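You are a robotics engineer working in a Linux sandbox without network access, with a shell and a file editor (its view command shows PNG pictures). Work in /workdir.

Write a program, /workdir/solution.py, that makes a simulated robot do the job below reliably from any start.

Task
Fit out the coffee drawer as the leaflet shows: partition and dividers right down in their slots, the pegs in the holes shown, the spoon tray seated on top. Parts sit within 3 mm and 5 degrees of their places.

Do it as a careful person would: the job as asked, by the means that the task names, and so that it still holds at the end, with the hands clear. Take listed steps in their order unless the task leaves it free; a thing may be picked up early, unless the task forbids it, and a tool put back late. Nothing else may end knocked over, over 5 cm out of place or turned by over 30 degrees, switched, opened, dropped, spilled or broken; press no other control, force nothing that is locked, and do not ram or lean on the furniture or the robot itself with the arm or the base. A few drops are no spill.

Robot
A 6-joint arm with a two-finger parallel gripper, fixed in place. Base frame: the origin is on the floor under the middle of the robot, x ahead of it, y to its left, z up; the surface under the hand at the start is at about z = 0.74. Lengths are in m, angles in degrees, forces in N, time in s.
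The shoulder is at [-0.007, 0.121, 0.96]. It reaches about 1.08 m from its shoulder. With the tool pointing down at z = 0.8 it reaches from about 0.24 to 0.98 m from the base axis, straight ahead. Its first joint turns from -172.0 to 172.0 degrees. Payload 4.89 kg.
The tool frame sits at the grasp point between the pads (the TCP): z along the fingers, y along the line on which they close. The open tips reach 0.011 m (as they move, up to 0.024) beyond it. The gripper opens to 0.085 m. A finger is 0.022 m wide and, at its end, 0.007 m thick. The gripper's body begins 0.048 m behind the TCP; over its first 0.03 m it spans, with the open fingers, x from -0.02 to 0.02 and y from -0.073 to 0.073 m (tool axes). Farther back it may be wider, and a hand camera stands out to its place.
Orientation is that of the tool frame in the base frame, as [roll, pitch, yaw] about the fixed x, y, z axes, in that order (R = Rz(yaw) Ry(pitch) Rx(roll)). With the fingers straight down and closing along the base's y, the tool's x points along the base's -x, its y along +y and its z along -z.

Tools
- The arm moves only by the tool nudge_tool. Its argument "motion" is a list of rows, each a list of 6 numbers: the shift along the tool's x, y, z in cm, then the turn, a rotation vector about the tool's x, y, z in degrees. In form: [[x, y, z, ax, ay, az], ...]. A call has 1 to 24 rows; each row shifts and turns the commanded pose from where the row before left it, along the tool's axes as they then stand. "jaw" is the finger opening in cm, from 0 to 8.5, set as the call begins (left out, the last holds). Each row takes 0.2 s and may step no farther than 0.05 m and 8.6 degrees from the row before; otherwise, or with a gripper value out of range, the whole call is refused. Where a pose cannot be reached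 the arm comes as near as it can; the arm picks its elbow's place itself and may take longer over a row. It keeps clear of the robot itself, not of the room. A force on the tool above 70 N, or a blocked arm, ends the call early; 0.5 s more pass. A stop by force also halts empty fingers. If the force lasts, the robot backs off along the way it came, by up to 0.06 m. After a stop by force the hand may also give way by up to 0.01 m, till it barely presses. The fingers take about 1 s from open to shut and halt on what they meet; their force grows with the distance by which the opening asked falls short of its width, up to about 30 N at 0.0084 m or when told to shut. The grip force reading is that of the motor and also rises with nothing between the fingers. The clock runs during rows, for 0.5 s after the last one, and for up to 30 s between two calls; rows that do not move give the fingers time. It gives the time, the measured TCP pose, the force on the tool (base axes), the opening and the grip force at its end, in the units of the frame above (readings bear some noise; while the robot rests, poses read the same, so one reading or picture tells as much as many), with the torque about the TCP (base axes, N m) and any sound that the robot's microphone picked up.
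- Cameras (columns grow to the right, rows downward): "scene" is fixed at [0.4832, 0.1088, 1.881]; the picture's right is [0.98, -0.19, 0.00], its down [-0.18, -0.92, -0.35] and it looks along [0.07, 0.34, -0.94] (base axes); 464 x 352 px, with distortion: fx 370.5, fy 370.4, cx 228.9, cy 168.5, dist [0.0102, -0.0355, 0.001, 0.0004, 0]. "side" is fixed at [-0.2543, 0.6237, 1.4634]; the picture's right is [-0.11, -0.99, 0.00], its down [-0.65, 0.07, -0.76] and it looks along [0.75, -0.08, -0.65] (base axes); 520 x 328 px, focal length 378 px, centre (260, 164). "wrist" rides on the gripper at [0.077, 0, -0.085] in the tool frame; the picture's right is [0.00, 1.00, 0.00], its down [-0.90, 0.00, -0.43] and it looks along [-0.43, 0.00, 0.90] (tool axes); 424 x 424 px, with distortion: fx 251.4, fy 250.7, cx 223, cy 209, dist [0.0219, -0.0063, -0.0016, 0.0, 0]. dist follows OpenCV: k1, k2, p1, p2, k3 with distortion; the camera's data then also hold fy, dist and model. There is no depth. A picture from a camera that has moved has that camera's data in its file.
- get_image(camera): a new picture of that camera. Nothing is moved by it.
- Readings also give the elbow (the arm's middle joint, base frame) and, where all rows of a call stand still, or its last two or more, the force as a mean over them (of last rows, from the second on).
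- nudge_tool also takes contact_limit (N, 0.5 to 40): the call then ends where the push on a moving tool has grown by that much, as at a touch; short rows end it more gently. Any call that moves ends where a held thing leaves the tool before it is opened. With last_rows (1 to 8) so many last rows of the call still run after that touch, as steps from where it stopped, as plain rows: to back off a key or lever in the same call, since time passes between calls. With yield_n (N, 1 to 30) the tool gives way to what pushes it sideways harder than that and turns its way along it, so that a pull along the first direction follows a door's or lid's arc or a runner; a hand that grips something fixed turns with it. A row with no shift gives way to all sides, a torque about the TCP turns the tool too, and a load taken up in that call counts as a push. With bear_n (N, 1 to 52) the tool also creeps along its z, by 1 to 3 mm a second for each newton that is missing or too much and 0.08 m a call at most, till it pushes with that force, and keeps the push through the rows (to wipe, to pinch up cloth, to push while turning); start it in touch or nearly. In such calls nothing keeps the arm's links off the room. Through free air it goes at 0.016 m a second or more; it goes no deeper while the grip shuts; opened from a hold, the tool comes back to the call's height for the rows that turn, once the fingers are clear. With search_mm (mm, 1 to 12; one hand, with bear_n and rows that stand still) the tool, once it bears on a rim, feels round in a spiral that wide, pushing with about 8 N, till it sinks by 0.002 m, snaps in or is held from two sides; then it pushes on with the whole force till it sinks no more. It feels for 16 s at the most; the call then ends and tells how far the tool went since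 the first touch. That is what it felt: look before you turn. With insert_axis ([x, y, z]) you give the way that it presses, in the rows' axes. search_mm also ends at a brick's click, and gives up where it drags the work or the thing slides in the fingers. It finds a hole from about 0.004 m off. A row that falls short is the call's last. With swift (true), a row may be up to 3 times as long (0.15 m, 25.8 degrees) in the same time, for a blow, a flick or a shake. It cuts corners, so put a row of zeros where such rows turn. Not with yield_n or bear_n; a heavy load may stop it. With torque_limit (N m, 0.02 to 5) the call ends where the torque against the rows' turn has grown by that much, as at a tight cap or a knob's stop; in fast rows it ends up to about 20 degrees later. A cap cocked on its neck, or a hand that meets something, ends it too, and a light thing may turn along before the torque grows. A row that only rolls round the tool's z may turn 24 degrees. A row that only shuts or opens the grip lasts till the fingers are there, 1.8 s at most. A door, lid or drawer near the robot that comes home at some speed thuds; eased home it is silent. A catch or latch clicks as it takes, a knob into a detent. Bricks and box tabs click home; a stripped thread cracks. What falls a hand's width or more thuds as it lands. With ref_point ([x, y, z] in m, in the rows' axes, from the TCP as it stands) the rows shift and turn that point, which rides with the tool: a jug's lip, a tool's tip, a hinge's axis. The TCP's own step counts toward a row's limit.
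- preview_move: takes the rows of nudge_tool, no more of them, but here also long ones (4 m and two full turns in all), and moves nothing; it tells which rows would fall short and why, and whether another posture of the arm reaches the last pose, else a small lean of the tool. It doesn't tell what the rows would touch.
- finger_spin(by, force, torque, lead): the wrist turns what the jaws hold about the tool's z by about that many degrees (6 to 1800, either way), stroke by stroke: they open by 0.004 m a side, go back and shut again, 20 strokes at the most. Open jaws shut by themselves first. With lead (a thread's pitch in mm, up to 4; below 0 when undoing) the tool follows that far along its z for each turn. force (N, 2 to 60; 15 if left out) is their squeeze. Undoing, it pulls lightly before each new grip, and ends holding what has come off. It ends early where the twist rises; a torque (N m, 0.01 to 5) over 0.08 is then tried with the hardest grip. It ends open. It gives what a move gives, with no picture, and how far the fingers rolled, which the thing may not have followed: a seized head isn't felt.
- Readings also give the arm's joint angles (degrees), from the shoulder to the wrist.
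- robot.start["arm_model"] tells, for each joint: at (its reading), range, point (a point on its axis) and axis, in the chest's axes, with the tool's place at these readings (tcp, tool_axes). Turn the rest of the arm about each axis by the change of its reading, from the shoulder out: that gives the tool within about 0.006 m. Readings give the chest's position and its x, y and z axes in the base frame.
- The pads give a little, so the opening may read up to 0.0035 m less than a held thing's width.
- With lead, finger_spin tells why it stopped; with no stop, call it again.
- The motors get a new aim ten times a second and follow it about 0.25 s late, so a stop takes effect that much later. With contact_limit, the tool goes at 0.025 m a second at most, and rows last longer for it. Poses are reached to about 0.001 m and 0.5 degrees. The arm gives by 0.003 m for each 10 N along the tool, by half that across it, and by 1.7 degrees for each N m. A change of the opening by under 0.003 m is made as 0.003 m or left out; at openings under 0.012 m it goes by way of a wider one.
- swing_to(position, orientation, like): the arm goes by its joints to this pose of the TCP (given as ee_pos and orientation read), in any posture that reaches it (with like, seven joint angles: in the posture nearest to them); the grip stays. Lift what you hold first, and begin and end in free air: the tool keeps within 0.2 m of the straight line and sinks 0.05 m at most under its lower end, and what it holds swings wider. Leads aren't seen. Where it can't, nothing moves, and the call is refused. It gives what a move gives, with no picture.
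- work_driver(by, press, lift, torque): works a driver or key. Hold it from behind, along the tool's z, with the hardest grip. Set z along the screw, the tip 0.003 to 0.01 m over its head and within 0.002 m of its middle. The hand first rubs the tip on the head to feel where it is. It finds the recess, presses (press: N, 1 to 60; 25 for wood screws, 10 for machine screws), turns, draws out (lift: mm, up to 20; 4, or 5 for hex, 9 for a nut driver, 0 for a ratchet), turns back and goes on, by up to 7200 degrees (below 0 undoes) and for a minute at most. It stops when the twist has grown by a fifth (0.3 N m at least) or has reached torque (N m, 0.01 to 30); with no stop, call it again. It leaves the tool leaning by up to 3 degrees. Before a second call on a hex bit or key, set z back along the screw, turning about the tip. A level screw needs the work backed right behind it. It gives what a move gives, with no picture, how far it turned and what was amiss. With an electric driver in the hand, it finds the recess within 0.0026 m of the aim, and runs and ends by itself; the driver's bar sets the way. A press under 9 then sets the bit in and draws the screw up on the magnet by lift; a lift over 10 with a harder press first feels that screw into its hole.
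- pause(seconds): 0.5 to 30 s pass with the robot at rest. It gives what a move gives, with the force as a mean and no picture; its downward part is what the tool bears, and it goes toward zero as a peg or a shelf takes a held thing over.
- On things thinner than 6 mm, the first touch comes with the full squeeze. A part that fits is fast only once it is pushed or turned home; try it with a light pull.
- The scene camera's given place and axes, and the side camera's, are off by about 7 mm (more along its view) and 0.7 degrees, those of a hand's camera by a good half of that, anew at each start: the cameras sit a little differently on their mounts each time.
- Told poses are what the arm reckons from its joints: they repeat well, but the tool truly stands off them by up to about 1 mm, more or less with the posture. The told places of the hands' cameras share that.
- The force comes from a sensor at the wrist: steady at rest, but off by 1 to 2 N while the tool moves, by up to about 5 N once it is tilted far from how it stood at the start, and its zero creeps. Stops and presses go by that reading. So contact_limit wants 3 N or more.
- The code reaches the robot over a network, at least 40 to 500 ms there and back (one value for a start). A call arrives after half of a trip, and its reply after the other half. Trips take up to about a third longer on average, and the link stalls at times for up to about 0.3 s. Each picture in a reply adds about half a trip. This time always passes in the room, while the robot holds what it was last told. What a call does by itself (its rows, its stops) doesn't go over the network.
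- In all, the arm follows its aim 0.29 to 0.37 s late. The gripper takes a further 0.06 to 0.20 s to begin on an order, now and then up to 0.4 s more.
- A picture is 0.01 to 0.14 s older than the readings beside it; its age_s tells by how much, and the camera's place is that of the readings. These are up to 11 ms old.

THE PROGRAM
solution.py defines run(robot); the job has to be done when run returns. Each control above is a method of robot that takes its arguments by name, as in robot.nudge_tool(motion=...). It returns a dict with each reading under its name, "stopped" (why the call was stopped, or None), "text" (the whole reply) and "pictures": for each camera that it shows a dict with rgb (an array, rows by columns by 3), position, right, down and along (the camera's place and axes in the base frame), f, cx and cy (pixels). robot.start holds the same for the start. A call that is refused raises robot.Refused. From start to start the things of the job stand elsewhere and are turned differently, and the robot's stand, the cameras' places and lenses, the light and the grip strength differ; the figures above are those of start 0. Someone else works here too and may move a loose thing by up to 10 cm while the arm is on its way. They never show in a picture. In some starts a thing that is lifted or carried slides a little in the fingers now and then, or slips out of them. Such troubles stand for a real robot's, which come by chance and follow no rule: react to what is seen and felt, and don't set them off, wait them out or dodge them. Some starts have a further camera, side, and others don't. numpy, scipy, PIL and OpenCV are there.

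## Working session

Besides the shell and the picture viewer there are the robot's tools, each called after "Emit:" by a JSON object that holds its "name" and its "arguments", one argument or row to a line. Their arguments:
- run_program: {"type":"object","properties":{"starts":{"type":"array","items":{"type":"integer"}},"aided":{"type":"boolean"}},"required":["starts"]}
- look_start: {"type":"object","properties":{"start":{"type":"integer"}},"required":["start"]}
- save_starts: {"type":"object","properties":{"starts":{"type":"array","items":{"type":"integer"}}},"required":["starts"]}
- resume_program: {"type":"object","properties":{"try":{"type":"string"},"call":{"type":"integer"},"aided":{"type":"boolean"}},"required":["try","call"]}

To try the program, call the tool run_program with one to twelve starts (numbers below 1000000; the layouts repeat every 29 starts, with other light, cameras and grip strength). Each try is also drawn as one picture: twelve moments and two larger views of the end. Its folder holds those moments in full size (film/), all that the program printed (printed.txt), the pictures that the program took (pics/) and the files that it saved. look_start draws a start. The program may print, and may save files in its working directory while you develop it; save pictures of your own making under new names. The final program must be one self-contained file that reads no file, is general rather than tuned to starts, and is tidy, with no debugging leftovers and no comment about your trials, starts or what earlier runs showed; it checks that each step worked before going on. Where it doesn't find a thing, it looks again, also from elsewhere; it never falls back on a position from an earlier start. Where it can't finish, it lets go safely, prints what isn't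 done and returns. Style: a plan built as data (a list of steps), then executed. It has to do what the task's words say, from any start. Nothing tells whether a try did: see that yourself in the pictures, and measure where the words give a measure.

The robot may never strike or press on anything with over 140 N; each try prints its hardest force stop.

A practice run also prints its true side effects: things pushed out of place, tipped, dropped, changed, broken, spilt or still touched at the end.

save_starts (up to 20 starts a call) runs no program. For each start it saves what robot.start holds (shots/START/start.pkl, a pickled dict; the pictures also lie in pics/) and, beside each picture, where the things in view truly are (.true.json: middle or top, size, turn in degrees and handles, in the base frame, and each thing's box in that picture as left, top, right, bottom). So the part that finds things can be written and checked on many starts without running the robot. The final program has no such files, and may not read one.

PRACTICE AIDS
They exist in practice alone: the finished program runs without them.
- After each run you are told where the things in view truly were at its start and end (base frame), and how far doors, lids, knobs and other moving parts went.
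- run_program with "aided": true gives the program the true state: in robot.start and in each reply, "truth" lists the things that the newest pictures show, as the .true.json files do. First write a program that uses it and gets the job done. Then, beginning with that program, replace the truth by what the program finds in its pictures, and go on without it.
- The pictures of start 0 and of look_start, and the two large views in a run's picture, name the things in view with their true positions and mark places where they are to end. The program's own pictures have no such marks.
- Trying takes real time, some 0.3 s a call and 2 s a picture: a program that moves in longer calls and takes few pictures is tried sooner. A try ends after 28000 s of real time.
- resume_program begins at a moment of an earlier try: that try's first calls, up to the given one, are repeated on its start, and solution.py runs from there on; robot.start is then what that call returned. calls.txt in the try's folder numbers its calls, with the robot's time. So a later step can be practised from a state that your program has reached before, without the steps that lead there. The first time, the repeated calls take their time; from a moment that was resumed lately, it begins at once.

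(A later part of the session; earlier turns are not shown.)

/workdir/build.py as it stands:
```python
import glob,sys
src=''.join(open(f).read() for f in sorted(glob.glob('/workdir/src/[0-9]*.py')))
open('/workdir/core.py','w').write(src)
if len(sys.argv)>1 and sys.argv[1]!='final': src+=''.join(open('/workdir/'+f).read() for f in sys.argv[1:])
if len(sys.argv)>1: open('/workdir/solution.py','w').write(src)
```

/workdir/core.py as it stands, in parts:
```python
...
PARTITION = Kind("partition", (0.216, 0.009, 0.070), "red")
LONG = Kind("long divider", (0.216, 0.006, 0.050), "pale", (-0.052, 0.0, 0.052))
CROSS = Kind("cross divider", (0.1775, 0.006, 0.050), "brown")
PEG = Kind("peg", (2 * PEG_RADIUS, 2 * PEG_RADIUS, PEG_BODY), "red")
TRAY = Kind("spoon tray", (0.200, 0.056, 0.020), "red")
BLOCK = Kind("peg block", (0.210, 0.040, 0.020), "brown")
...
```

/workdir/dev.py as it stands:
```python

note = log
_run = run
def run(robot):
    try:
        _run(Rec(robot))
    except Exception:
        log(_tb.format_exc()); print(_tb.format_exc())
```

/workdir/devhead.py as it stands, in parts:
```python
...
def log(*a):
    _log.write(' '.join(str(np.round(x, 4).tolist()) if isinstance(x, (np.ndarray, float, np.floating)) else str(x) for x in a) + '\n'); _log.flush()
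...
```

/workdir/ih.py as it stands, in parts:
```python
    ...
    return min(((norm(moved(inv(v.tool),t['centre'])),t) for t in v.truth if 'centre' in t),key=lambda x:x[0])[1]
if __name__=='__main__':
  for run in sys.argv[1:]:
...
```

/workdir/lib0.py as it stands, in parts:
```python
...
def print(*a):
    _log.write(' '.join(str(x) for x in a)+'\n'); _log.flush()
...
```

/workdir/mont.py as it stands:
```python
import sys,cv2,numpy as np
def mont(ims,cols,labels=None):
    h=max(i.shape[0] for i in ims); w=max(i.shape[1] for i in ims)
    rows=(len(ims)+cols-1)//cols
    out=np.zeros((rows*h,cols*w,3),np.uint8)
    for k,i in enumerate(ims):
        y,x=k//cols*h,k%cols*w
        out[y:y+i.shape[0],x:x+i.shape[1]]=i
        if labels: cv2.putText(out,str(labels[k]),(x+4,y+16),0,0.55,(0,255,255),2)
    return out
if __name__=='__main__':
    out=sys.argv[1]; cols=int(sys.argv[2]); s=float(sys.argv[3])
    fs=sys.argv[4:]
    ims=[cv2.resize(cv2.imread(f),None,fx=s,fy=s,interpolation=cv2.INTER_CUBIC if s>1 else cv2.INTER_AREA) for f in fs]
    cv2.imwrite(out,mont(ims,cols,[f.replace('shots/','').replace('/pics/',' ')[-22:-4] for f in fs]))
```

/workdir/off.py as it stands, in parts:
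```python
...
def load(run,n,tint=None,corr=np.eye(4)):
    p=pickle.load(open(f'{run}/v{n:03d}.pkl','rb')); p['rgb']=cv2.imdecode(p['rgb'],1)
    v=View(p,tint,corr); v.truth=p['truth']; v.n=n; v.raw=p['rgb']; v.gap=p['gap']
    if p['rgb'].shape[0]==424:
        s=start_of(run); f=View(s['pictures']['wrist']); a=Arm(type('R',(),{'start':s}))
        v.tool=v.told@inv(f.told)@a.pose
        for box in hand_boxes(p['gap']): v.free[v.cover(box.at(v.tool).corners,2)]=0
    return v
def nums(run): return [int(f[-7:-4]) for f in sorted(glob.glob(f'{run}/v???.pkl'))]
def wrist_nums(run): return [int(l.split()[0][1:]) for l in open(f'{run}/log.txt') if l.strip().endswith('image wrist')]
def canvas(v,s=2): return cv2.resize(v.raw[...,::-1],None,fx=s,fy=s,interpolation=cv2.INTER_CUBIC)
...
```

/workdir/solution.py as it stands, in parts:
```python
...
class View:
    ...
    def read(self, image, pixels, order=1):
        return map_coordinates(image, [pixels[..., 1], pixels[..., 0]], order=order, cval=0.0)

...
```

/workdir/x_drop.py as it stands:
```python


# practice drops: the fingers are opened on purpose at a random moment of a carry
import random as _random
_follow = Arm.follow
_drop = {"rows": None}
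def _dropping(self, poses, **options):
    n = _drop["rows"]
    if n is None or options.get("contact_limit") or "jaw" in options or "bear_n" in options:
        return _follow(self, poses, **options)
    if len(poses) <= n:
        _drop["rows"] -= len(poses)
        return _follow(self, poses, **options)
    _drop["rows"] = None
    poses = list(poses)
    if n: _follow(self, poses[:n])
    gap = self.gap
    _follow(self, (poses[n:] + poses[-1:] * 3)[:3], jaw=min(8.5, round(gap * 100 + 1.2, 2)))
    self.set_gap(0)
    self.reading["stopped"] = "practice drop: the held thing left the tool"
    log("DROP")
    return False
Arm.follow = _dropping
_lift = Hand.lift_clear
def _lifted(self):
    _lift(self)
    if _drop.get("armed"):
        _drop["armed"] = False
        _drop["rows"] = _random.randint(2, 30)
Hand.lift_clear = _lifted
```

Emit:
{"name": "run_program", "arguments": {
  "starts": [1,2,4,5,6,7,8,11],
  "aided": true
}}

```text
start 1: the program ran to its end; ended at 26 s after 15 calls; force stops 0; side effects: none; picture: runs/023_start1/film.png
truly, at the start (base frame, m): coffee drawer middle [0.541, 0.446, 0.793], turned -39.0 degrees; drawer partition middle [0.378, 0.667, 0.781], turned 44.0 degrees; long divider middle [0.353, 0.693, 0.771], turned 44.0 degrees; long divider middle [0.328, 0.719, 0.771], turned 44.0 degrees; cross divider middle [0.303, 0.745, 0.771], turned 44.0 degrees; cross divider middle [0.278, 0.771, 0.771], turned 44.0 degrees; cross divider middle [0.253, 0.797, 0.771], turned 44.0 degrees; saucer peg middle [0.644, 0.175, 0.774], turned -176.0 degrees; saucer peg middle [0.773, 0.272, 0.783], turned -39.0 degrees; saucer peg middle [0.807, 0.314, 0.783], turned -39.0 degrees; saucer peg middle [0.888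, 0.326, 0.751], turned -129.0 degrees; spoon tray middle [0.897, 0.156, 0.754], turned -116.0 degrees; drilled peg block middle [0.79, 0.293, 0.75], turned -39.0 degrees
truly, at the end (base frame, m): coffee drawer middle [0.541, 0.446, 0.793], turned -39.0 degrees; drawer partition middle [0.378, 0.667, 0.781], turned 44.0 degrees; long divider middle [0.353, 0.693, 0.771], turned 44.0 degrees; long divider middle [0.328, 0.719, 0.771], turned 44.0 degrees; cross divider middle [0.303, 0.745, 0.771], turned 44.0 degrees; cross divider middle [0.278, 0.771, 0.771], turned 44.0 degrees; cross divider middle [0.253, 0.797, 0.771], turned 44.0 degrees; saucer peg middle [0.644, 0.175, 0.774], turned -176.0 degrees; saucer peg middle [0.773, 0.272, 0.783], turned -39.0 degrees; saucer peg middle [0.807, 0.314, 0.783], turned -39.0 degrees; saucer peg middle [0.888, 0.326, 0.751], turned -129.0 degrees; spoon tray middle [0.897, 0.156, 0.754], turned -116.0 degrees; drilled peg block middle [0.79, 0.293, 0.75], turned -39.0 degrees; leaflet middle [0.716, 0.681, 0.949], turned -37.0 degrees
Traceback (most recent call last):
  File "solution.py", line 1682, in run
    bench.survey()
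    ~~~~~~~~~~~~^^
  File "solution.py", line 1105, in survey
    self.measure_drawer()
    ~~~~~~~~~~~~~~~~~~~^^
  File "solution.py", line 1139, in measure_drawer
    note("cal", len(frames), pp(mount), pp(drawer), misfit)
    ^^^^
NameError: name 'note' is not defined. Did you mean: 'None'?

start 2: the program ran to its end; ended at 26 s after 17 calls; force stops 0; side effects: none; picture: runs/023_start2/film.png
truly, at the start (base frame, m): coffee drawer middle [0.469, 0.401, 0.793], turned -46.0 degrees; drawer partition middle [0.3, 0.592, 0.781], turned 53.0 degrees; long divider middle [0.271, 0.613, 0.771], turned 53.0 degrees; long divider middle [0.243, 0.635, 0.771], turned 53.0 degrees; cross divider middle [0.214, 0.657, 0.771], turned 53.0 degrees; cross divider middle [0.185, 0.679, 0.771], turned 53.0 degrees; cross divider middle [0.157, 0.7, 0.771], turned 53.0 degrees; saucer peg middle [0.562, 0.032, 0.774], turned 169.0 degrees; saucer peg middle [0.696, 0.229, 0.783], turned -51.0 degrees; saucer peg middle [0.764, 0.143, 0.774], turned -77.0 degrees; saucer peg middle [0.826, 0.387, 0.774], turned 99.0 degrees; spoon tray middle [0.879, 0.217, 0.754], turned -40.0 degrees; drilled peg block middle [0.717, 0.246, 0.75], turned -51.0 degrees
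truly, at the end (base frame, m): coffee drawer middle [0.469, 0.401, 0.793], turned -46.0 degrees; drawer partition middle [0.3, 0.592, 0.781], turned 53.0 degrees; long divider middle [0.271, 0.613, 0.771], turned 53.0 degrees; long divider middle [0.243, 0.635, 0.771], turned 53.0 degrees; cross divider middle [0.214, 0.657, 0.771], turned 53.0 degrees; cross divider middle [0.185, 0.679, 0.771], turned 53.0 degrees; cross divider middle [0.157, 0.7, 0.771], turned 53.0 degrees; saucer peg middle [0.562, 0.032, 0.774], turned 169.0 degrees; saucer peg middle [0.696, 0.229, 0.783], turned -51.0 degrees; saucer peg middle [0.764, 0.143, 0.774], turned -77.0 degrees; saucer peg middle [0.826, 0.387, 0.774], turned 99.0 degrees; spoon tray middle [0.879, 0.217, 0.754], turned -40.0 degrees; drilled peg block middle [0.717, 0.246, 0.75], turned -51.0 degrees; leaflet middle [0.681, 0.645, 0.949], turned -37.0 degrees
Traceback (most recent call last):
  File "solution.py", line 1682, in run
    bench.survey()
    ~~~~~~~~~~~~^^
  File "solution.py", line 1105, in survey
    self.measure_drawer()
    ~~~~~~~~~~~~~~~~~~~^^
  File "solution.py", line 1139, in measure_drawer
    note("cal", len(frames), pp(mount), pp(drawer), misfit)
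    ^^^^
NameError: name 'note' is not defined. Did you mean: 'None'?

start 4: the program ran to its end; ended at 28 s after 17 calls; force stops 0; side effects: none; picture: runs/023_start4/film.png
truly, at the start (base frame, m): coffee drawer middle [0.492, 0.4, 0.793], turned -40.0 degrees; drawer partition middle [0.329, 0.65, 0.781], turned 22.0 degrees; long divider middle [0.316, 0.684, 0.771], turned 22.0 degrees; long divider middle [0.302, 0.717, 0.771], turned 22.0 degrees; cross divider middle [0.289, 0.751, 0.771], turned 22.0 degrees; cross divider middle [0.276, 0.784, 0.771], turned 22.0 degrees; cross divider middle [0.263, 0.817, 0.771], turned 22.0 degrees; saucer peg middle [0.618, 0.177, 0.774], turned 146.0 degrees; saucer peg middle [0.834, 0.23, 0.774], turned -180.0 degrees; saucer peg middle [0.745, 0.155, 0.774], turned -78.0 degrees; saucer peg middle [0.843, 0.435, 0.774], turned -96.0 degrees; spoon tray middle [0.876, 0.129, 0.754], turned 110.0 degrees; drilled peg block middle [0.734, 0.259, 0.75], turned -37.0 degrees; leaflet middle [0.681, 0.645, 0.949], turned -37.0 degrees
truly, at the end (base frame, m): coffee drawer middle [0.492, 0.4, 0.793], turned -40.0 degrees; drawer partition middle [0.329, 0.65, 0.781], turned 22.0 degrees; long divider middle [0.316, 0.684, 0.771], turned 22.0 degrees; long divider middle [0.302, 0.717, 0.771], turned 22.0 degrees; cross divider middle [0.289, 0.751, 0.771], turned 22.0 degrees; cross divider middle [0.276, 0.784, 0.771], turned 22.0 degrees; cross divider middle [0.263, 0.817, 0.771], turned 22.0 degrees; saucer peg middle [0.618, 0.177, 0.774], turned 146.0 degrees; saucer peg middle [0.834, 0.23, 0.774], turned -180.0 degrees; saucer peg middle [0.745, 0.155, 0.774], turned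 -78.0 degrees; saucer peg middle [0.843, 0.435, 0.774], turned -96.0 degrees; spoon tray middle [0.876, 0.129, 0.754], turned 110.0 degrees; drilled peg block middle [0.734, 0.259, 0.75], turned -37.0 degrees; leaflet middle [0.681, 0.645, 0.949], turned -37.0 degrees
Traceback (most recent call last):
  File "solution.py", line 1682, in run
    bench.survey()
    ~~~~~~~~~~~~^^
  File "solution.py", line 1105, in survey
    self.measure_drawer()
    ~~~~~~~~~~~~~~~~~~~^^
  File "solution.py", line 1139, in measure_drawer
    note("cal", len(frames), pp(mount), pp(drawer), misfit)
    ^^^^
NameError: name 'note' is not defined. Did you mean: 'None'?

start 5: the program ran to its end; ended at 26 s after 15 calls; force stops 0; side effects: none; picture: runs/023_start5/film.png
truly, at the start (base frame, m): coffee drawer middle [0.536, 0.449, 0.793], turned -39.0 degrees; drawer partition middle [0.285, 0.571, 0.781], turned 41.0 degrees; long divider middle [0.262, 0.598, 0.771], turned 41.0 degrees; long divider middle [0.238, 0.625, 0.771], turned 41.0 degrees; cross divider middle [0.215, 0.653, 0.771], turned 41.0 degrees; cross divider middle [0.191, 0.68, 0.771], turned 41.0 degrees; cross divider middle [0.168, 0.707, 0.771], turned 41.0 degrees; saucer peg middle [0.588, 0.147, 0.774], turned 3.0 degrees; saucer peg middle [0.694, 0.217, 0.783], turned -47.0 degrees; saucer peg middle [0.734, 0.254, 0.783], turned -47.0 degrees; saucer peg middle [0.86, 0.428, 0.774], turned 10.0 degrees; spoon tray middle [0.888, 0.25, 0.754], turned -21.0 degrees
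truly, at the end (base frame, m): coffee drawer middle [0.536, 0.449, 0.793], turned -39.0 degrees; drawer partition middle [0.285, 0.571, 0.781], turned 41.0 degrees; long divider middle [0.262, 0.598, 0.771], turned 41.0 degrees; long divider middle [0.238, 0.625, 0.771], turned 41.0 degrees; cross divider middle [0.215, 0.653, 0.771], turned 41.0 degrees; cross divider middle [0.191, 0.68, 0.771], turned 41.0 degrees; cross divider middle [0.168, 0.707, 0.771], turned 41.0 degrees; saucer peg middle [0.588, 0.147, 0.774], turned 3.0 degrees; saucer peg middle [0.694, 0.217, 0.783], turned -47.0 degrees; saucer peg middle [0.734, 0.254, 0.783], turned -47.0 degrees; saucer peg middle [0.86, 0.428, 0.774], turned 10.0 degrees; spoon tray middle [0.888, 0.25, 0.754], turned -21.0 degrees; drilled peg block middle [0.714, 0.235, 0.75], turned -47.0 degrees; leaflet middle [0.716, 0.681, 0.949], turned -37.0 degrees
Traceback (most recent call last):
  File "solution.py", line 1682, in run
    bench.survey()
    ~~~~~~~~~~~~^^
  File "solution.py", line 1105, in survey
    self.measure_drawer()
    ~~~~~~~~~~~~~~~~~~~^^
  File "solution.py", line 1139, in measure_drawer
    note("cal", len(frames), pp(mount), pp(drawer), misfit)
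    ^^^^
NameError: name 'note' is not defined. Did you mean: 'None'?

start 6: the program ran to its end; ended at 22 s after 14 calls; force stops 0; side effects: none; picture: runs/023_start6/film.png
truly, at the start (base frame, m): coffee drawer middle [0.661, -0.064, 0.793], turned -82.0 degrees; drawer partition middle [0.612, 0.202, 0.781], turned -13.0 degrees; long divider middle [0.62, 0.238, 0.771], turned -13.0 degrees; long divider middle [0.628, 0.273, 0.771], turned -13.0 degrees; cross divider middle [0.636, 0.308, 0.771], turned -13.0 degrees; cross divider middle [0.644, 0.343, 0.771], turned -13.0 degrees; cross divider middle [0.652, 0.378, 0.771], turned -13.0 degrees; saucer peg middle [0.622, -0.347, 0.783], turned -82.0 degrees; saucer peg middle [0.643, -0.404, 0.774], turned -146.0 degrees; saucer peg middle [0.91, -0.278, 0.774], turned -70.0 degrees; saucer peg middle [0.864, -0.288, 0.774], turned 35.0 degrees; spoon tray middle [0.816, -0.511, 0.754], turned 168.0 degrees; leaflet middle [0.938, -0.025, 0.949], turned -82.0 degrees; drilled peg block middle [0.702, -0.336, 0.75], turned -82.0 degrees; slotted divider holder middle [0.632, 0.29, 0.75], turned -103.0 degrees
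truly, at the end (base frame, m): coffee drawer middle [0.661, -0.064, 0.793], turned -82.0 degrees; drawer partition middle [0.612, 0.202, 0.781], turned -13.0 degrees; long divider middle [0.62, 0.238, 0.771], turned -13.0 degrees; long divider middle [0.628, 0.273, 0.771], turned -13.0 degrees; cross divider middle [0.636, 0.308, 0.771], turned -13.0 degrees; cross divider middle [0.644, 0.343, 0.771], turned -13.0 degrees; cross divider middle [0.652, 0.378, 0.771], turned -13.0 degrees; saucer peg middle [0.622, -0.347, 0.783], turned -82.0 degrees; saucer peg middle [0.643, -0.404, 0.774], turned -146.0 degrees; saucer peg middle [0.91, -0.278, 0.774], turned -70.0 degrees; spoon tray middle [0.816, -0.511, 0.754], turned 168.0 degrees; drilled peg block middle [0.702, -0.336, 0.75], turned -82.0 degrees; leaflet middle [0.938, -0.025, 0.949], turned -82.0 degrees
Traceback (most recent call last):
  File "solution.py", line 1682, in run
    bench.survey()
    ~~~~~~~~~~~~^^
  File "solution.py", line 1105, in survey
    self.measure_drawer()
    ~~~~~~~~~~~~~~~~~~~^^
  File "solution.py", line 1139, in measure_drawer
    note("cal", len(frames), pp(mount), pp(drawer), misfit)
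    ^^^^
NameError: name 'note' is not defined. Did you mean: 'None'?

start 7: the program ran to its end; ended at 30 s after 15 calls; force stops 0; side effects: none; picture: runs/023_start7/film.png
truly, at the start (base frame, m): coffee drawer middle [0.509, 0.432, 0.793], turned -46.0 degrees; drawer partition middle [0.317, 0.618, 0.781], turned 36.0 degrees; long divider middle [0.296, 0.647, 0.771], turned 36.0 degrees; long divider middle [0.274, 0.676, 0.771], turned 36.0 degrees; cross divider middle [0.253, 0.705, 0.771], turned 36.0 degrees; cross divider middle [0.232, 0.734, 0.771], turned 36.0 degrees; cross divider middle [0.21, 0.763, 0.771], turned 36.0 degrees; saucer peg middle [0.743, 0.331, 0.774], turned 50.0 degrees; saucer peg middle [0.725, 0.188, 0.783], turned -50.0 degrees; saucer peg middle [0.713, 0.27, 0.774], turned -145.0 degrees; saucer peg middle [0.871, 0.317, 0.774], turned 25.0 degrees; spoon tray middle [0.858, 0.094, 0.754], turned -41.0 degrees; slotted divider holder middle [0.264, 0.691, 0.75], turned -54.0 degrees; leaflet middle [0.681, 0.645, 0.949], turned -37.0 degrees
truly, at the end (base frame, m): coffee drawer middle [0.509, 0.432, 0.793], turned -46.0 degrees; drawer partition middle [0.317, 0.618, 0.781], turned 36.0 degrees; long divider middle [0.296, 0.647, 0.771], turned 36.0 degrees; long divider middle [0.274, 0.676, 0.771], turned 36.0 degrees; cross divider middle [0.253, 0.705, 0.771], turned 36.0 degrees; cross divider middle [0.232, 0.734, 0.771], turned 36.0 degrees; cross divider middle [0.21, 0.763, 0.771], turned 36.0 degrees; saucer peg middle [0.743, 0.331, 0.774], turned 50.0 degrees; saucer peg middle [0.725, 0.188, 0.783], turned -50.0 degrees; saucer peg middle [0.713, 0.27, 0.774],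 turned -145.0 degrees; saucer peg middle [0.871, 0.317, 0.774], turned 25.0 degrees; spoon tray middle [0.858, 0.094, 0.754], turned -41.0 degrees; drilled peg block middle [0.745, 0.205, 0.75], turned -50.0 degrees; leaflet middle [0.681, 0.645, 0.949], turned -37.0 degrees
Traceback (most recent call last):
  File "solution.py", line 1682, in run
    bench.survey()
    ~~~~~~~~~~~~^^
  File "solution.py", line 1105, in survey
    self.measure_drawer()
    ~~~~~~~~~~~~~~~~~~~^^
  File "solution.py", line 1139, in measure_drawer
    note("cal", len(frames), pp(mount), pp(drawer), misfit)
    ^^^^
NameError: name 'note' is not defined. Did you mean: 'None'?

start 8: the program ran to its end; ended at 24 s after 15 calls; force stops 0; side effects: none; picture: runs/023_start8/film.png
truly, at the start (base frame, m): coffee drawer middle [0.516, 0.427, 0.793], turned -41.0 degrees; drawer partition middle [0.329, 0.618, 0.781], turned 26.0 degrees; long divider middle [0.313, 0.65, 0.771], turned 26.0 degrees; long divider middle [0.297, 0.683, 0.771], turned 26.0 degrees; cross divider middle [0.281, 0.715, 0.771], turned 26.0 degrees; cross divider middle [0.265, 0.747, 0.771], turned 26.0 degrees; cross divider middle [0.249, 0.78, 0.771], turned 26.0 degrees; saucer peg middle [0.702, 0.172, 0.774], turned -113.0 degrees; saucer peg middle [0.765, 0.29, 0.783], turned -43.0 degrees; saucer peg middle [0.845, 0.228, 0.774], turned 57.0 degrees; saucer peg middle [0.893, 0.403, 0.774], turned 69.0 degrees; spoon tray middle [0.81, 0.06, 0.754], turned 180.0 degrees; slotted divider holder middle [0.289, 0.699, 0.75], turned -64.0 degrees
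truly, at the end (base frame, m): coffee drawer middle [0.516, 0.427, 0.793], turned -41.0 degrees; drawer partition middle [0.329, 0.618, 0.781], turned 26.0 degrees; long divider middle [0.313, 0.65, 0.771], turned 26.0 degrees; long divider middle [0.297, 0.683, 0.771], turned 26.0 degrees; cross divider middle [0.281, 0.715, 0.771], turned 26.0 degrees; cross divider middle [0.265, 0.747, 0.771], turned 26.0 degrees; cross divider middle [0.249, 0.78, 0.771], turned 26.0 degrees; saucer peg middle [0.702, 0.172, 0.774], turned -113.0 degrees; saucer peg middle [0.765, 0.29, 0.783], turned -43.0 degrees; saucer peg middle [0.845, 0.228, 0.774], turned 57.0 degrees; saucer peg middle [0.893, 0.403, 0.774], turned 69.0 degrees; spoon tray middle [0.81, 0.06, 0.754], turned 180.0 degrees; drilled peg block middle [0.783, 0.31, 0.75], turned -43.0 degrees; leaflet middle [0.681, 0.645, 0.949], turned -37.0 degrees
Traceback (most recent call last):
  File "solution.py", line 1682, in run
    bench.survey()
    ~~~~~~~~~~~~^^
  File "solution.py", line 1105, in survey
    self.measure_drawer()
    ~~~~~~~~~~~~~~~~~~~^^
  File "solution.py", line 1139, in measure_drawer
    note("cal", len(frames), pp(mount), pp(drawer), misfit)
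    ^^^^
NameError: name 'note' is not defined. Did you mean: 'None'?

start 11: the program ran to its end; ended at 31 s after 15 calls; force stops 0; side effects: none; picture: runs/023_start11/film.png
truly, at the start (base frame, m): coffee drawer middle [0.584, 0.493, 0.793], turned -37.0 degrees; drawer partition middle [0.348, 0.649, 0.781], turned 61.0 degrees; long divider middle [0.316, 0.667, 0.771], turned 61.0 degrees; long divider middle [0.285, 0.684, 0.771], turned 61.0 degrees; cross divider middle [0.253, 0.701, 0.771], turned 61.0 degrees; cross divider middle [0.222, 0.719, 0.771], turned 61.0 degrees; cross divider middle [0.19, 0.736, 0.771], turned 61.0 degrees; saucer peg middle [0.7, 0.21, 0.774], turned 139.0 degrees; saucer peg middle [0.811, 0.314, 0.783], turned -48.0 degrees; saucer peg middle [0.851, 0.35, 0.783], turned -48.0 degrees; saucer peg middle [0.916, 0.493, 0.774], turned -41.0 degrees; spoon tray middle [0.988, 0.282, 0.754], turned -82.0 degrees; drilled peg block middle [0.831, 0.332, 0.75], turned -48.0 degrees
truly, at the end (base frame, m): coffee drawer middle [0.584, 0.493, 0.793], turned -37.0 degrees; drawer partition middle [0.348, 0.649, 0.781], turned 61.0 degrees; long divider middle [0.316, 0.667, 0.771], turned 61.0 degrees; long divider middle [0.285, 0.684, 0.771], turned 61.0 degrees; cross divider middle [0.253, 0.701, 0.771], turned 61.0 degrees; cross divider middle [0.222, 0.719, 0.771], turned 61.0 degrees; cross divider middle [0.19, 0.736, 0.771], turned 61.0 degrees; saucer peg middle [0.7, 0.21, 0.774], turned 139.0 degrees; saucer peg middle [0.811, 0.314, 0.783], turned -48.0 degrees; saucer peg middle [0.851, 0.35, 0.783], turned -48.0 degrees; saucer peg middle [0.916, 0.493, 0.774], turned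 -41.0 degrees; spoon tray middle [0.988, 0.282, 0.754], turned -82.0 degrees; drilled peg block middle [0.831, 0.332, 0.75], turned -48.0 degrees; leaflet middle [0.752, 0.716, 0.949], turned -37.0 degrees
Traceback (most recent call last):
  File "solution.py", line 1682, in run
    bench.survey()
    ~~~~~~~~~~~~^^
  File "solution.py", line 1105, in survey
    self.measure_drawer()
    ~~~~~~~~~~~~~~~~~~~^^
  File "solution.py", line 1139, in measure_drawer
    note("cal", len(frames), pp(mount), pp(drawer), misfit)
    ^^^^
NameError: name 'note' is not defined. Did you mean: 'None'?
```

```bash
cd /workdir; echo "note = log" >> devhead.py; sed -i '/^note = log/d' dev.py; rm -rf runs/023*; python3 build.py devhead.py x_drop.py x1.py; cat > lint.py <<'E'
import ast,sys,builtins,symtable
src=open(sys.argv[1] if len(sys.argv)>1 else 'solution.py').read()
top=symtable.symtable(src,'s','exec'); defined={s.get_name() for s in top.get_symbols() if s.is_assigned() or s.is_imported() or s.is_namespace()}
used=set()
def walk(t):
    for s in t.get_symbols():
        if s.is_referenced() and (s.is_global() or t is top):
            used.add(s.get_name())
            if s.get_name() not in defined and not hasattr(builtins,s.get_name()): print('undefined',s.get_name(),'in',t.get_name())
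    for c in t.get_children(): walk(c)
walk(top)
tree=ast.parse(src); attrs={n.attr for n in ast.walk(tree) if isinstance(n,ast.Attribute) and isinstance(n.ctx,ast.Load)}
meths={f.name for c in ast.walk(tree) if isinstance(c,ast.ClassDef) for f in c.body if isinstance(f,ast.FunctionDef)}
stores={n.attr for n in ast.walk(tree) if isinstance(n,ast.Attribute) and isinstance(n.ctx,ast.Store)}
own={n.attr for n in ast.walk(tree) if isinstance(n,ast.Attribute) and ((isinstance(n.value,ast.Name) and n.value.id in('self','cell','arm','hand','bench','job')) or (isinstance(n.value,ast.Attribute) and n.value.attr in('cell','arm','hand','bench','fitter')))}
fields={t.target.id for c in ast.walk(tree) if isinstance(c,ast.ClassDef) for t in c.body if isinstance(t,ast.AnnAssign)}
print('unknown attrs',sorted(own-meths-stores-fields-{'half','count','tried'}))
print('unused',sorted(defined-used-{'run'}),sorted(m for m in (meths|stores)-attrs if not m.startswith('__')))
E
python3 lint.py
```

```text
unknown attrs []
unused ['_b', '_time'] []
```

Emit:
{"name": "run_program", "arguments": {
  "starts": [1,2,4,5,6,7],
  "aided": true
}}

```text
start 1: the program ran to its end; ended at 502 s after 241 calls; force stops 0; side effects: none; picture: runs/024_start1/film.png
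truly, at the start (base frame, m): coffee drawer middle [0.541, 0.446, 0.793], turned -39.0 degrees; drawer partition middle [0.378, 0.667, 0.781], turned 44.0 degrees; long divider middle [0.353, 0.693, 0.771], turned 44.0 degrees; long divider middle [0.328, 0.719, 0.771], turned 44.0 degrees; cross divider middle [0.303, 0.745, 0.771], turned 44.0 degrees; cross divider middle [0.278, 0.771, 0.771], turned 44.0 degrees; cross divider middle [0.253, 0.797, 0.771], turned 44.0 degrees; saucer peg middle [0.644, 0.175, 0.774], turned -176.0 degrees; saucer peg middle [0.773, 0.272, 0.783], turned -39.0 degrees; saucer peg middle [0.807, 0.314, 0.783], turned -39.0 degrees; saucer peg middle [0.888, 0.326, 0.751], turned -129.0 degrees; spoon tray middle [0.897, 0.156, 0.754], turned -116.0 degrees; drilled peg block middle [0.79, 0.293, 0.75], turned -39.0 degrees
truly, at the end (base frame, m): coffee drawer middle [0.541, 0.446, 0.793], turned -39.0 degrees; drawer partition middle [0.559, 0.469, 0.787], turned 51.0 degrees; long divider middle [0.434, 0.569, 0.828], turned 51.0 degrees; long divider middle [0.463, 0.545, 0.777], turned 51.0 degrees; cross divider middle [0.303, 0.745, 0.771], turned 44.0 degrees; cross divider middle [0.278, 0.771, 0.771], turned 44.0 degrees; cross divider middle [0.253, 0.797, 0.771], turned 44.0 degrees; saucer peg middle [0.655, 0.395, 0.775], turned -171.0 degrees; saucer peg middle [0.567, 0.404, 0.775], turned -34.0 degrees; saucer peg middle [0.762, 0.346, 0.751], turned -129.0 degrees; saucer peg middle [0.888, 0.326, 0.751], turned -129.0 degrees; spoon tray middle [0.868, 0.177, 0.754], turned -125.0 degrees; drilled peg block middle [0.79, 0.292, 0.75], turned -39.0 degrees

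start 2: the program ran to its end; ended at 545 s after 279 calls; force stops 0; side effects: none; picture: runs/024_start2/film.png
truly, at the start (base frame, m): coffee drawer middle [0.469, 0.401, 0.793], turned -46.0 degrees; drawer partition middle [0.3, 0.592, 0.781], turned 53.0 degrees; long divider middle [0.271, 0.613, 0.771], turned 53.0 degrees; long divider middle [0.243, 0.635, 0.771], turned 53.0 degrees; cross divider middle [0.214, 0.657, 0.771], turned 53.0 degrees; cross divider middle [0.185, 0.679, 0.771], turned 53.0 degrees; cross divider middle [0.157, 0.7, 0.771], turned 53.0 degrees; saucer peg middle [0.562, 0.032, 0.774], turned 169.0 degrees; saucer peg middle [0.696, 0.229, 0.783], turned -51.0 degrees; saucer peg middle [0.764, 0.143, 0.774], turned -77.0 degrees; saucer peg middle [0.826, 0.387, 0.774], turned 99.0 degrees; spoon tray middle [0.879, 0.217, 0.754], turned -40.0 degrees; drilled peg block middle [0.717, 0.246, 0.75], turned -51.0 degrees
truly, at the end (base frame, m): coffee drawer middle [0.469, 0.401, 0.793], turned -46.0 degrees; drawer partition middle [0.489, 0.421, 0.787], turned 44.0 degrees; long divider middle [0.443, 0.467, 0.777], turned 44.0 degrees; long divider middle [0.403, 0.509, 0.777], turned 44.0 degrees; cross divider middle [0.222, 0.635, 0.785], turned 44.0 degrees; cross divider middle [0.277, 0.582, 0.763], turned 27.0 degrees; cross divider middle [0.156, 0.701, 0.771], turned 53.0 degrees; saucer peg middle [0.621, 0.353, 0.787], turned 153.0 degrees; saucer peg middle [0.485, 0.356, 0.787], turned -66.0 degrees; saucer peg middle [0.735, 0.179, 0.751], turned -134.0 degrees; saucer peg middle [0.826, 0.387, 0.774], turned 99.0 degrees; spoon tray middle [0.43, 0.481, 0.78], turned 35.0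 degrees; leaflet middle [0.681, 0.645, 0.949], turned -37.0 degrees; slotted divider holder middle [0.228, 0.646, 0.75], turned -37.0 degrees; drilled peg block middle [0.717, 0.246, 0.75], turned -51.0 degrees

start 4: the program ran to its end; ended at 501 s after 240 calls; force stops 0; side effects: none; picture: runs/024_start4/film.png
truly, at the start (base frame, m): coffee drawer middle [0.492, 0.4, 0.793], turned -40.0 degrees; drawer partition middle [0.329, 0.65, 0.781], turned 22.0 degrees; long divider middle [0.316, 0.684, 0.771], turned 22.0 degrees; long divider middle [0.302, 0.717, 0.771], turned 22.0 degrees; cross divider middle [0.289, 0.751, 0.771], turned 22.0 degrees; cross divider middle [0.276, 0.784, 0.771], turned 22.0 degrees; cross divider middle [0.263, 0.817, 0.771], turned 22.0 degrees; saucer peg middle [0.618, 0.177, 0.774], turned 146.0 degrees; saucer peg middle [0.834, 0.23, 0.774], turned -180.0 degrees; saucer peg middle [0.745, 0.155, 0.774], turned -78.0 degrees; saucer peg middle [0.843, 0.435, 0.774], turned -96.0 degrees; spoon tray middle [0.876, 0.129, 0.754], turned 110.0 degrees; drilled peg block middle [0.734, 0.259, 0.75], turned -37.0 degrees; leaflet middle [0.681, 0.645, 0.949], turned -37.0 degrees
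truly, at the end (base frame, m): coffee drawer middle [0.492, 0.4, 0.793], turned -40.0 degrees; drawer partition middle [0.51, 0.42, 0.787], turned 50.0 degrees; long divider middle [0.461, 0.463, 0.777], turned 50.0 degrees; long divider middle [0.417, 0.501, 0.777], turned 50.0 degrees; cross divider middle [0.289, 0.751, 0.771], turned 22.0 degrees; cross divider middle [0.276, 0.784, 0.771], turned 22.0 degrees; cross divider middle [0.263, 0.817, 0.771], turned 22.0 degrees; saucer peg middle [0.618, 0.177, 0.774], turned 146.0 degrees; saucer peg middle [0.647, 0.366, 0.787], turned 154.0 degrees; saucer peg middle [0.558, 0.327, 0.775], turned 64.0 degrees; saucer peg middle [0.843, 0.435, 0.774], turned -96.0 degrees; spoon tray middle [0.533, 0.402, 0.792], turned 61.0 degrees; leaflet middle [0.681, 0.645, 0.949], turned -37.0 degrees; drilled peg block middle [0.734, 0.259, 0.75], turned -37.0 degrees; slotted divider holder middle [0.296, 0.734, 0.75], turned -68.0 degrees

start 5: the program ran to its end; ended at 534 s after 258 calls; force stops 0; side effects: none; picture: runs/024_start5/film.png
truly, at the start (base frame, m): coffee drawer middle [0.536, 0.449, 0.793], turned -39.0 degrees; drawer partition middle [0.285, 0.571, 0.781], turned 41.0 degrees; long divider middle [0.262, 0.598, 0.771], turned 41.0 degrees; long divider middle [0.238, 0.625, 0.771], turned 41.0 degrees; cross divider middle [0.215, 0.653, 0.771], turned 41.0 degrees; cross divider middle [0.191, 0.68, 0.771], turned 41.0 degrees; cross divider middle [0.168, 0.707, 0.771], turned 41.0 degrees; saucer peg middle [0.588, 0.147, 0.774], turned 3.0 degrees; saucer peg middle [0.694, 0.217, 0.783], turned -47.0 degrees; saucer peg middle [0.734, 0.254, 0.783], turned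 -47.0 degrees; saucer peg middle [0.86, 0.428, 0.774], turned 10.0 degrees; spoon tray middle [0.888, 0.25, 0.754], turned -21.0 degrees
truly, at the end (base frame, m): coffee drawer middle [0.536, 0.449, 0.793], turned -39.0 degrees; drawer partition middle [0.554, 0.471, 0.787], turned 51.0 degrees; long divider middle [0.504, 0.512, 0.777], turned 51.0 degrees; long divider middle [0.428, 0.572, 0.828], turned 51.0 degrees; cross divider middle [0.398, 0.435, 0.871], turned -39.0 degrees; cross divider middle [0.191, 0.68, 0.771], turned 41.0 degrees; cross divider middle [0.168, 0.707, 0.771], turned 41.0 degrees; saucer peg middle [0.437, 0.131, 0.751], turned 60.0 degrees; saucer peg middle [0.683, 0.418, 0.798], turned -85.0 degrees; saucer peg middle [0.596, 0.453, 0.775], turned -39.0 degrees; saucer peg middle [0.86, 0.428, 0.774], turned 10.0 degrees; spoon tray middle [0.818, 0.29, 0.761], turned -5.0 degrees; drilled peg block middle [0.714, 0.235, 0.75], turned -47.0 degrees; leaflet middle [0.716, 0.681, 0.949], turned -37.0 degrees

start 6: the program ran to its end; ended at 440 s after 221 calls; force stops 0; side effects: none; picture: runs/024_start6/film.png
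truly, at the start (base frame, m): coffee drawer middle [0.661, -0.064, 0.793], turned -82.0 degrees; drawer partition middle [0.612, 0.202, 0.781], turned -13.0 degrees; long divider middle [0.62, 0.238, 0.771], turned -13.0 degrees; long divider middle [0.628, 0.273, 0.771], turned -13.0 degrees; cross divider middle [0.636, 0.308, 0.771], turned -13.0 degrees; cross divider middle [0.644, 0.343, 0.771], turned -13.0 degrees; cross divider middle [0.652, 0.378, 0.771], turned -13.0 degrees; saucer peg middle [0.622, -0.347, 0.783], turned -82.0 degrees; saucer peg middle [0.643, -0.404, 0.774], turned -146.0 degrees; saucer peg middle [0.91, -0.278, 0.774], turned -70.0 degrees; saucer peg middle [0.864, -0.288, 0.774], turned 35.0 degrees; spoon tray middle [0.816, -0.511, 0.754], turned 168.0 degrees; leaflet middle [0.938, -0.025, 0.949], turned -82.0 degrees; drilled peg block middle [0.702, -0.336, 0.75], turned -82.0 degrees; slotted divider holder middle [0.632, 0.29, 0.75], turned -103.0 degrees
truly, at the end (base frame, m): coffee drawer middle [0.661, -0.064, 0.793], turned -82.0 degrees; drawer partition middle [0.661, 0.19, 0.764], turned -5.0 degrees; long divider middle [0.671, 0.062, 0.777], turned 8.0 degrees; long divider middle [0.628, 0.277, 0.771], turned -12.0 degrees; cross divider middle [0.636, 0.312, 0.771], turned -12.0 degrees; cross divider middle [0.643, 0.347, 0.771], turned -12.0 degrees; cross divider middle [0.651, 0.382, 0.771], turned -12.0 degrees; saucer peg middle [0.755, -0.193, 0.787], turned -97.0 degrees; saucer peg middle [0.816, -0.271, 0.751], turned 25.0 degrees; saucer peg middle [0.91, -0.278, 0.774], turned -70.0 degrees; saucer peg middle [0.777, -0.204, 0.798], turned 38.0 degrees; spoon tray middle [0.675, 0.03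, 0.766], turned -83.0 degrees; leaflet middle [0.938, -0.025, 0.949], turned -82.0 degrees; slotted divider holder middle [0.632, 0.294, 0.75], turned -102.0 degrees; drilled peg block middle [0.702, -0.336, 0.75], turned -82.0 degrees

start 7: the program ran to its end; ended at 908 s after 367 calls; force stops 0; side effects: none; picture: runs/024_start7/film.png
truly, at the start (base frame, m): coffee drawer middle [0.509, 0.432, 0.793], turned -46.0 degrees; drawer partition middle [0.317, 0.618, 0.781], turned 36.0 degrees; long divider middle [0.296, 0.647, 0.771], turned 36.0 degrees; long divider middle [0.274, 0.676, 0.771], turned 36.0 degrees; cross divider middle [0.253, 0.705, 0.771], turned 36.0 degrees; cross divider middle [0.232, 0.734, 0.771], turned 36.0 degrees; cross divider middle [0.21, 0.763, 0.771], turned 36.0 degrees; saucer peg middle [0.743, 0.331, 0.774], turned 50.0 degrees; saucer peg middle [0.725, 0.188, 0.783], turned -50.0 degrees; saucer peg middle [0.713, 0.27, 0.774], turned -145.0 degrees; saucer peg middle [0.871, 0.317, 0.774], turned 25.0 degrees; spoon tray middle [0.858, 0.094, 0.754], turned -41.0 degrees; slotted divider holder middle [0.264, 0.691, 0.75], turned -54.0 degrees; leaflet middle [0.681, 0.645, 0.949], turned -37.0 degrees
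truly, at the end (base frame, m): coffee drawer middle [0.509, 0.432, 0.793], turned -46.0 degrees; drawer partition middle [0.529, 0.451, 0.787], turned 44.0 degrees; long divider middle [0.483, 0.497, 0.777], turned 44.0 degrees; long divider middle [0.442, 0.54, 0.777], turned 44.0 degrees; cross divider middle [0.463, 0.518, 0.777], turned -46.0 degrees; cross divider middle [0.23, 0.731, 0.779], turned 33.0 degrees; cross divider middle [0.425, 0.482, 0.777], turned -46.0 degrees; saucer peg middle [0.743, 0.331, 0.774], turned 50.0 degrees; saucer peg middle [0.594, 0.453, 0.787], turned -66.0 degrees; saucer peg middle [0.661, 0.384, 0.787], turned 172.0 degrees; saucer peg middle [0.871, 0.317, 0.774], turned 25.0 degrees; spoon tray middle [0.47, 0.509, 0.813], turned -43.0 degrees; leaflet middle [0.681, 0.645, 0.949], turned -37.0 degrees; slotted divider holder middle [0.262, 0.693, 0.75], turned -54.0 degrees; drilled peg block middle [0.745, 0.205, 0.75], turned -50.0 degrees
```

```bash
cd /workdir; cat > dd.py <<'E'
from off import *
KINDS={k.name:k for k in (PARTITION,LONG,CROSS,PEG,TRAY,BLOCK)}
def drops(run):
    L=open(run+'/log.txt').read().split('\n'); imgs=[]; out=[]; cur=None
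    for l in L:
        if l.endswith('image wrist'): imgs.append(int(l.split()[0][1:]))
        if l.startswith('REFS'): refs=imgs[-5:]
        if l.startswith('AFTER'): k=int(l.split()[1]); imgs=[]
        if l.startswith('CLOSE'): after=imgs; imgs=[]
        if l.startswith('END'):
            d=pickle.load(open(f'{run}/drop{k}.pkl','rb')); d.update(run=run,k=k,refs=refs if k<6 else [],after=after,close=imgs[:]); out.append(d)
    return out
def views(d,key): return [load(d['run'],n,d['tint'],d['corr']) for n in d[key]]
ALL=[d for run in sorted(glob.glob('runs/024*')+glob.glob('runs/025*')) for d in drops(run)]
if __name__=='__main__':
    ims=[]
    for i,d in enumerate(ALL):
        v=views(d,'close')[1]; im=canvas(v,1)[:300]; cv2.putText(im,f"{i} {d['run'][9:]} {d['k']}",(5,18),0,0.6,(0,255,255),2); ims.append(cv2.resize(im,None,fx=.75,fy=.75,interpolation=cv2.INTER_AREA))
    while len(ims)%6: ims.append(ims[0]*0)
    cv2.imwrite('v/a.png',np.vstack([np.hstack(ims[i:i+6]) for i in range(0,len(ims),6)]))
E
python3 dd.py; grep -h "^sound\|^lowered\|SEARCH" runs/024*/log.txt | cut -c1-80 | head -30
```

```text
lowered [0, 0] 0.8
sound 7.8009
lowered [0, 0] 1.0
lowered [0, 0] 1.0008
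sound -0.5981
lowered [0, 0] 0.2981
sound -0.4978
lowered [0, 0] -0.0
sound 7.1992
lowered [0, 0] -7.4995
sound -7.6998
lowered [0, 0] 11.1991
SEARCH [-3.9, -0.4, 0.5] [-0.2, 0.1, -0.0] stopped in row 2: it sank and bears a
lowered [0, 0] 0.6993
lowered [0, 0] 0.8
sound -0.9016
sound -0.7973
sound -0.3996
lowered [0, 0] -0.2003
lowered [0, 0] 0.4984
lowered [0, 0] 0.8982
lowered [0, 0] 1.1031
lowered [0, 0] 0.0006
sound -0.3985
lowered [0, 0] -0.1007
sound -0.6009
lowered [0, 0] 0.1006
```

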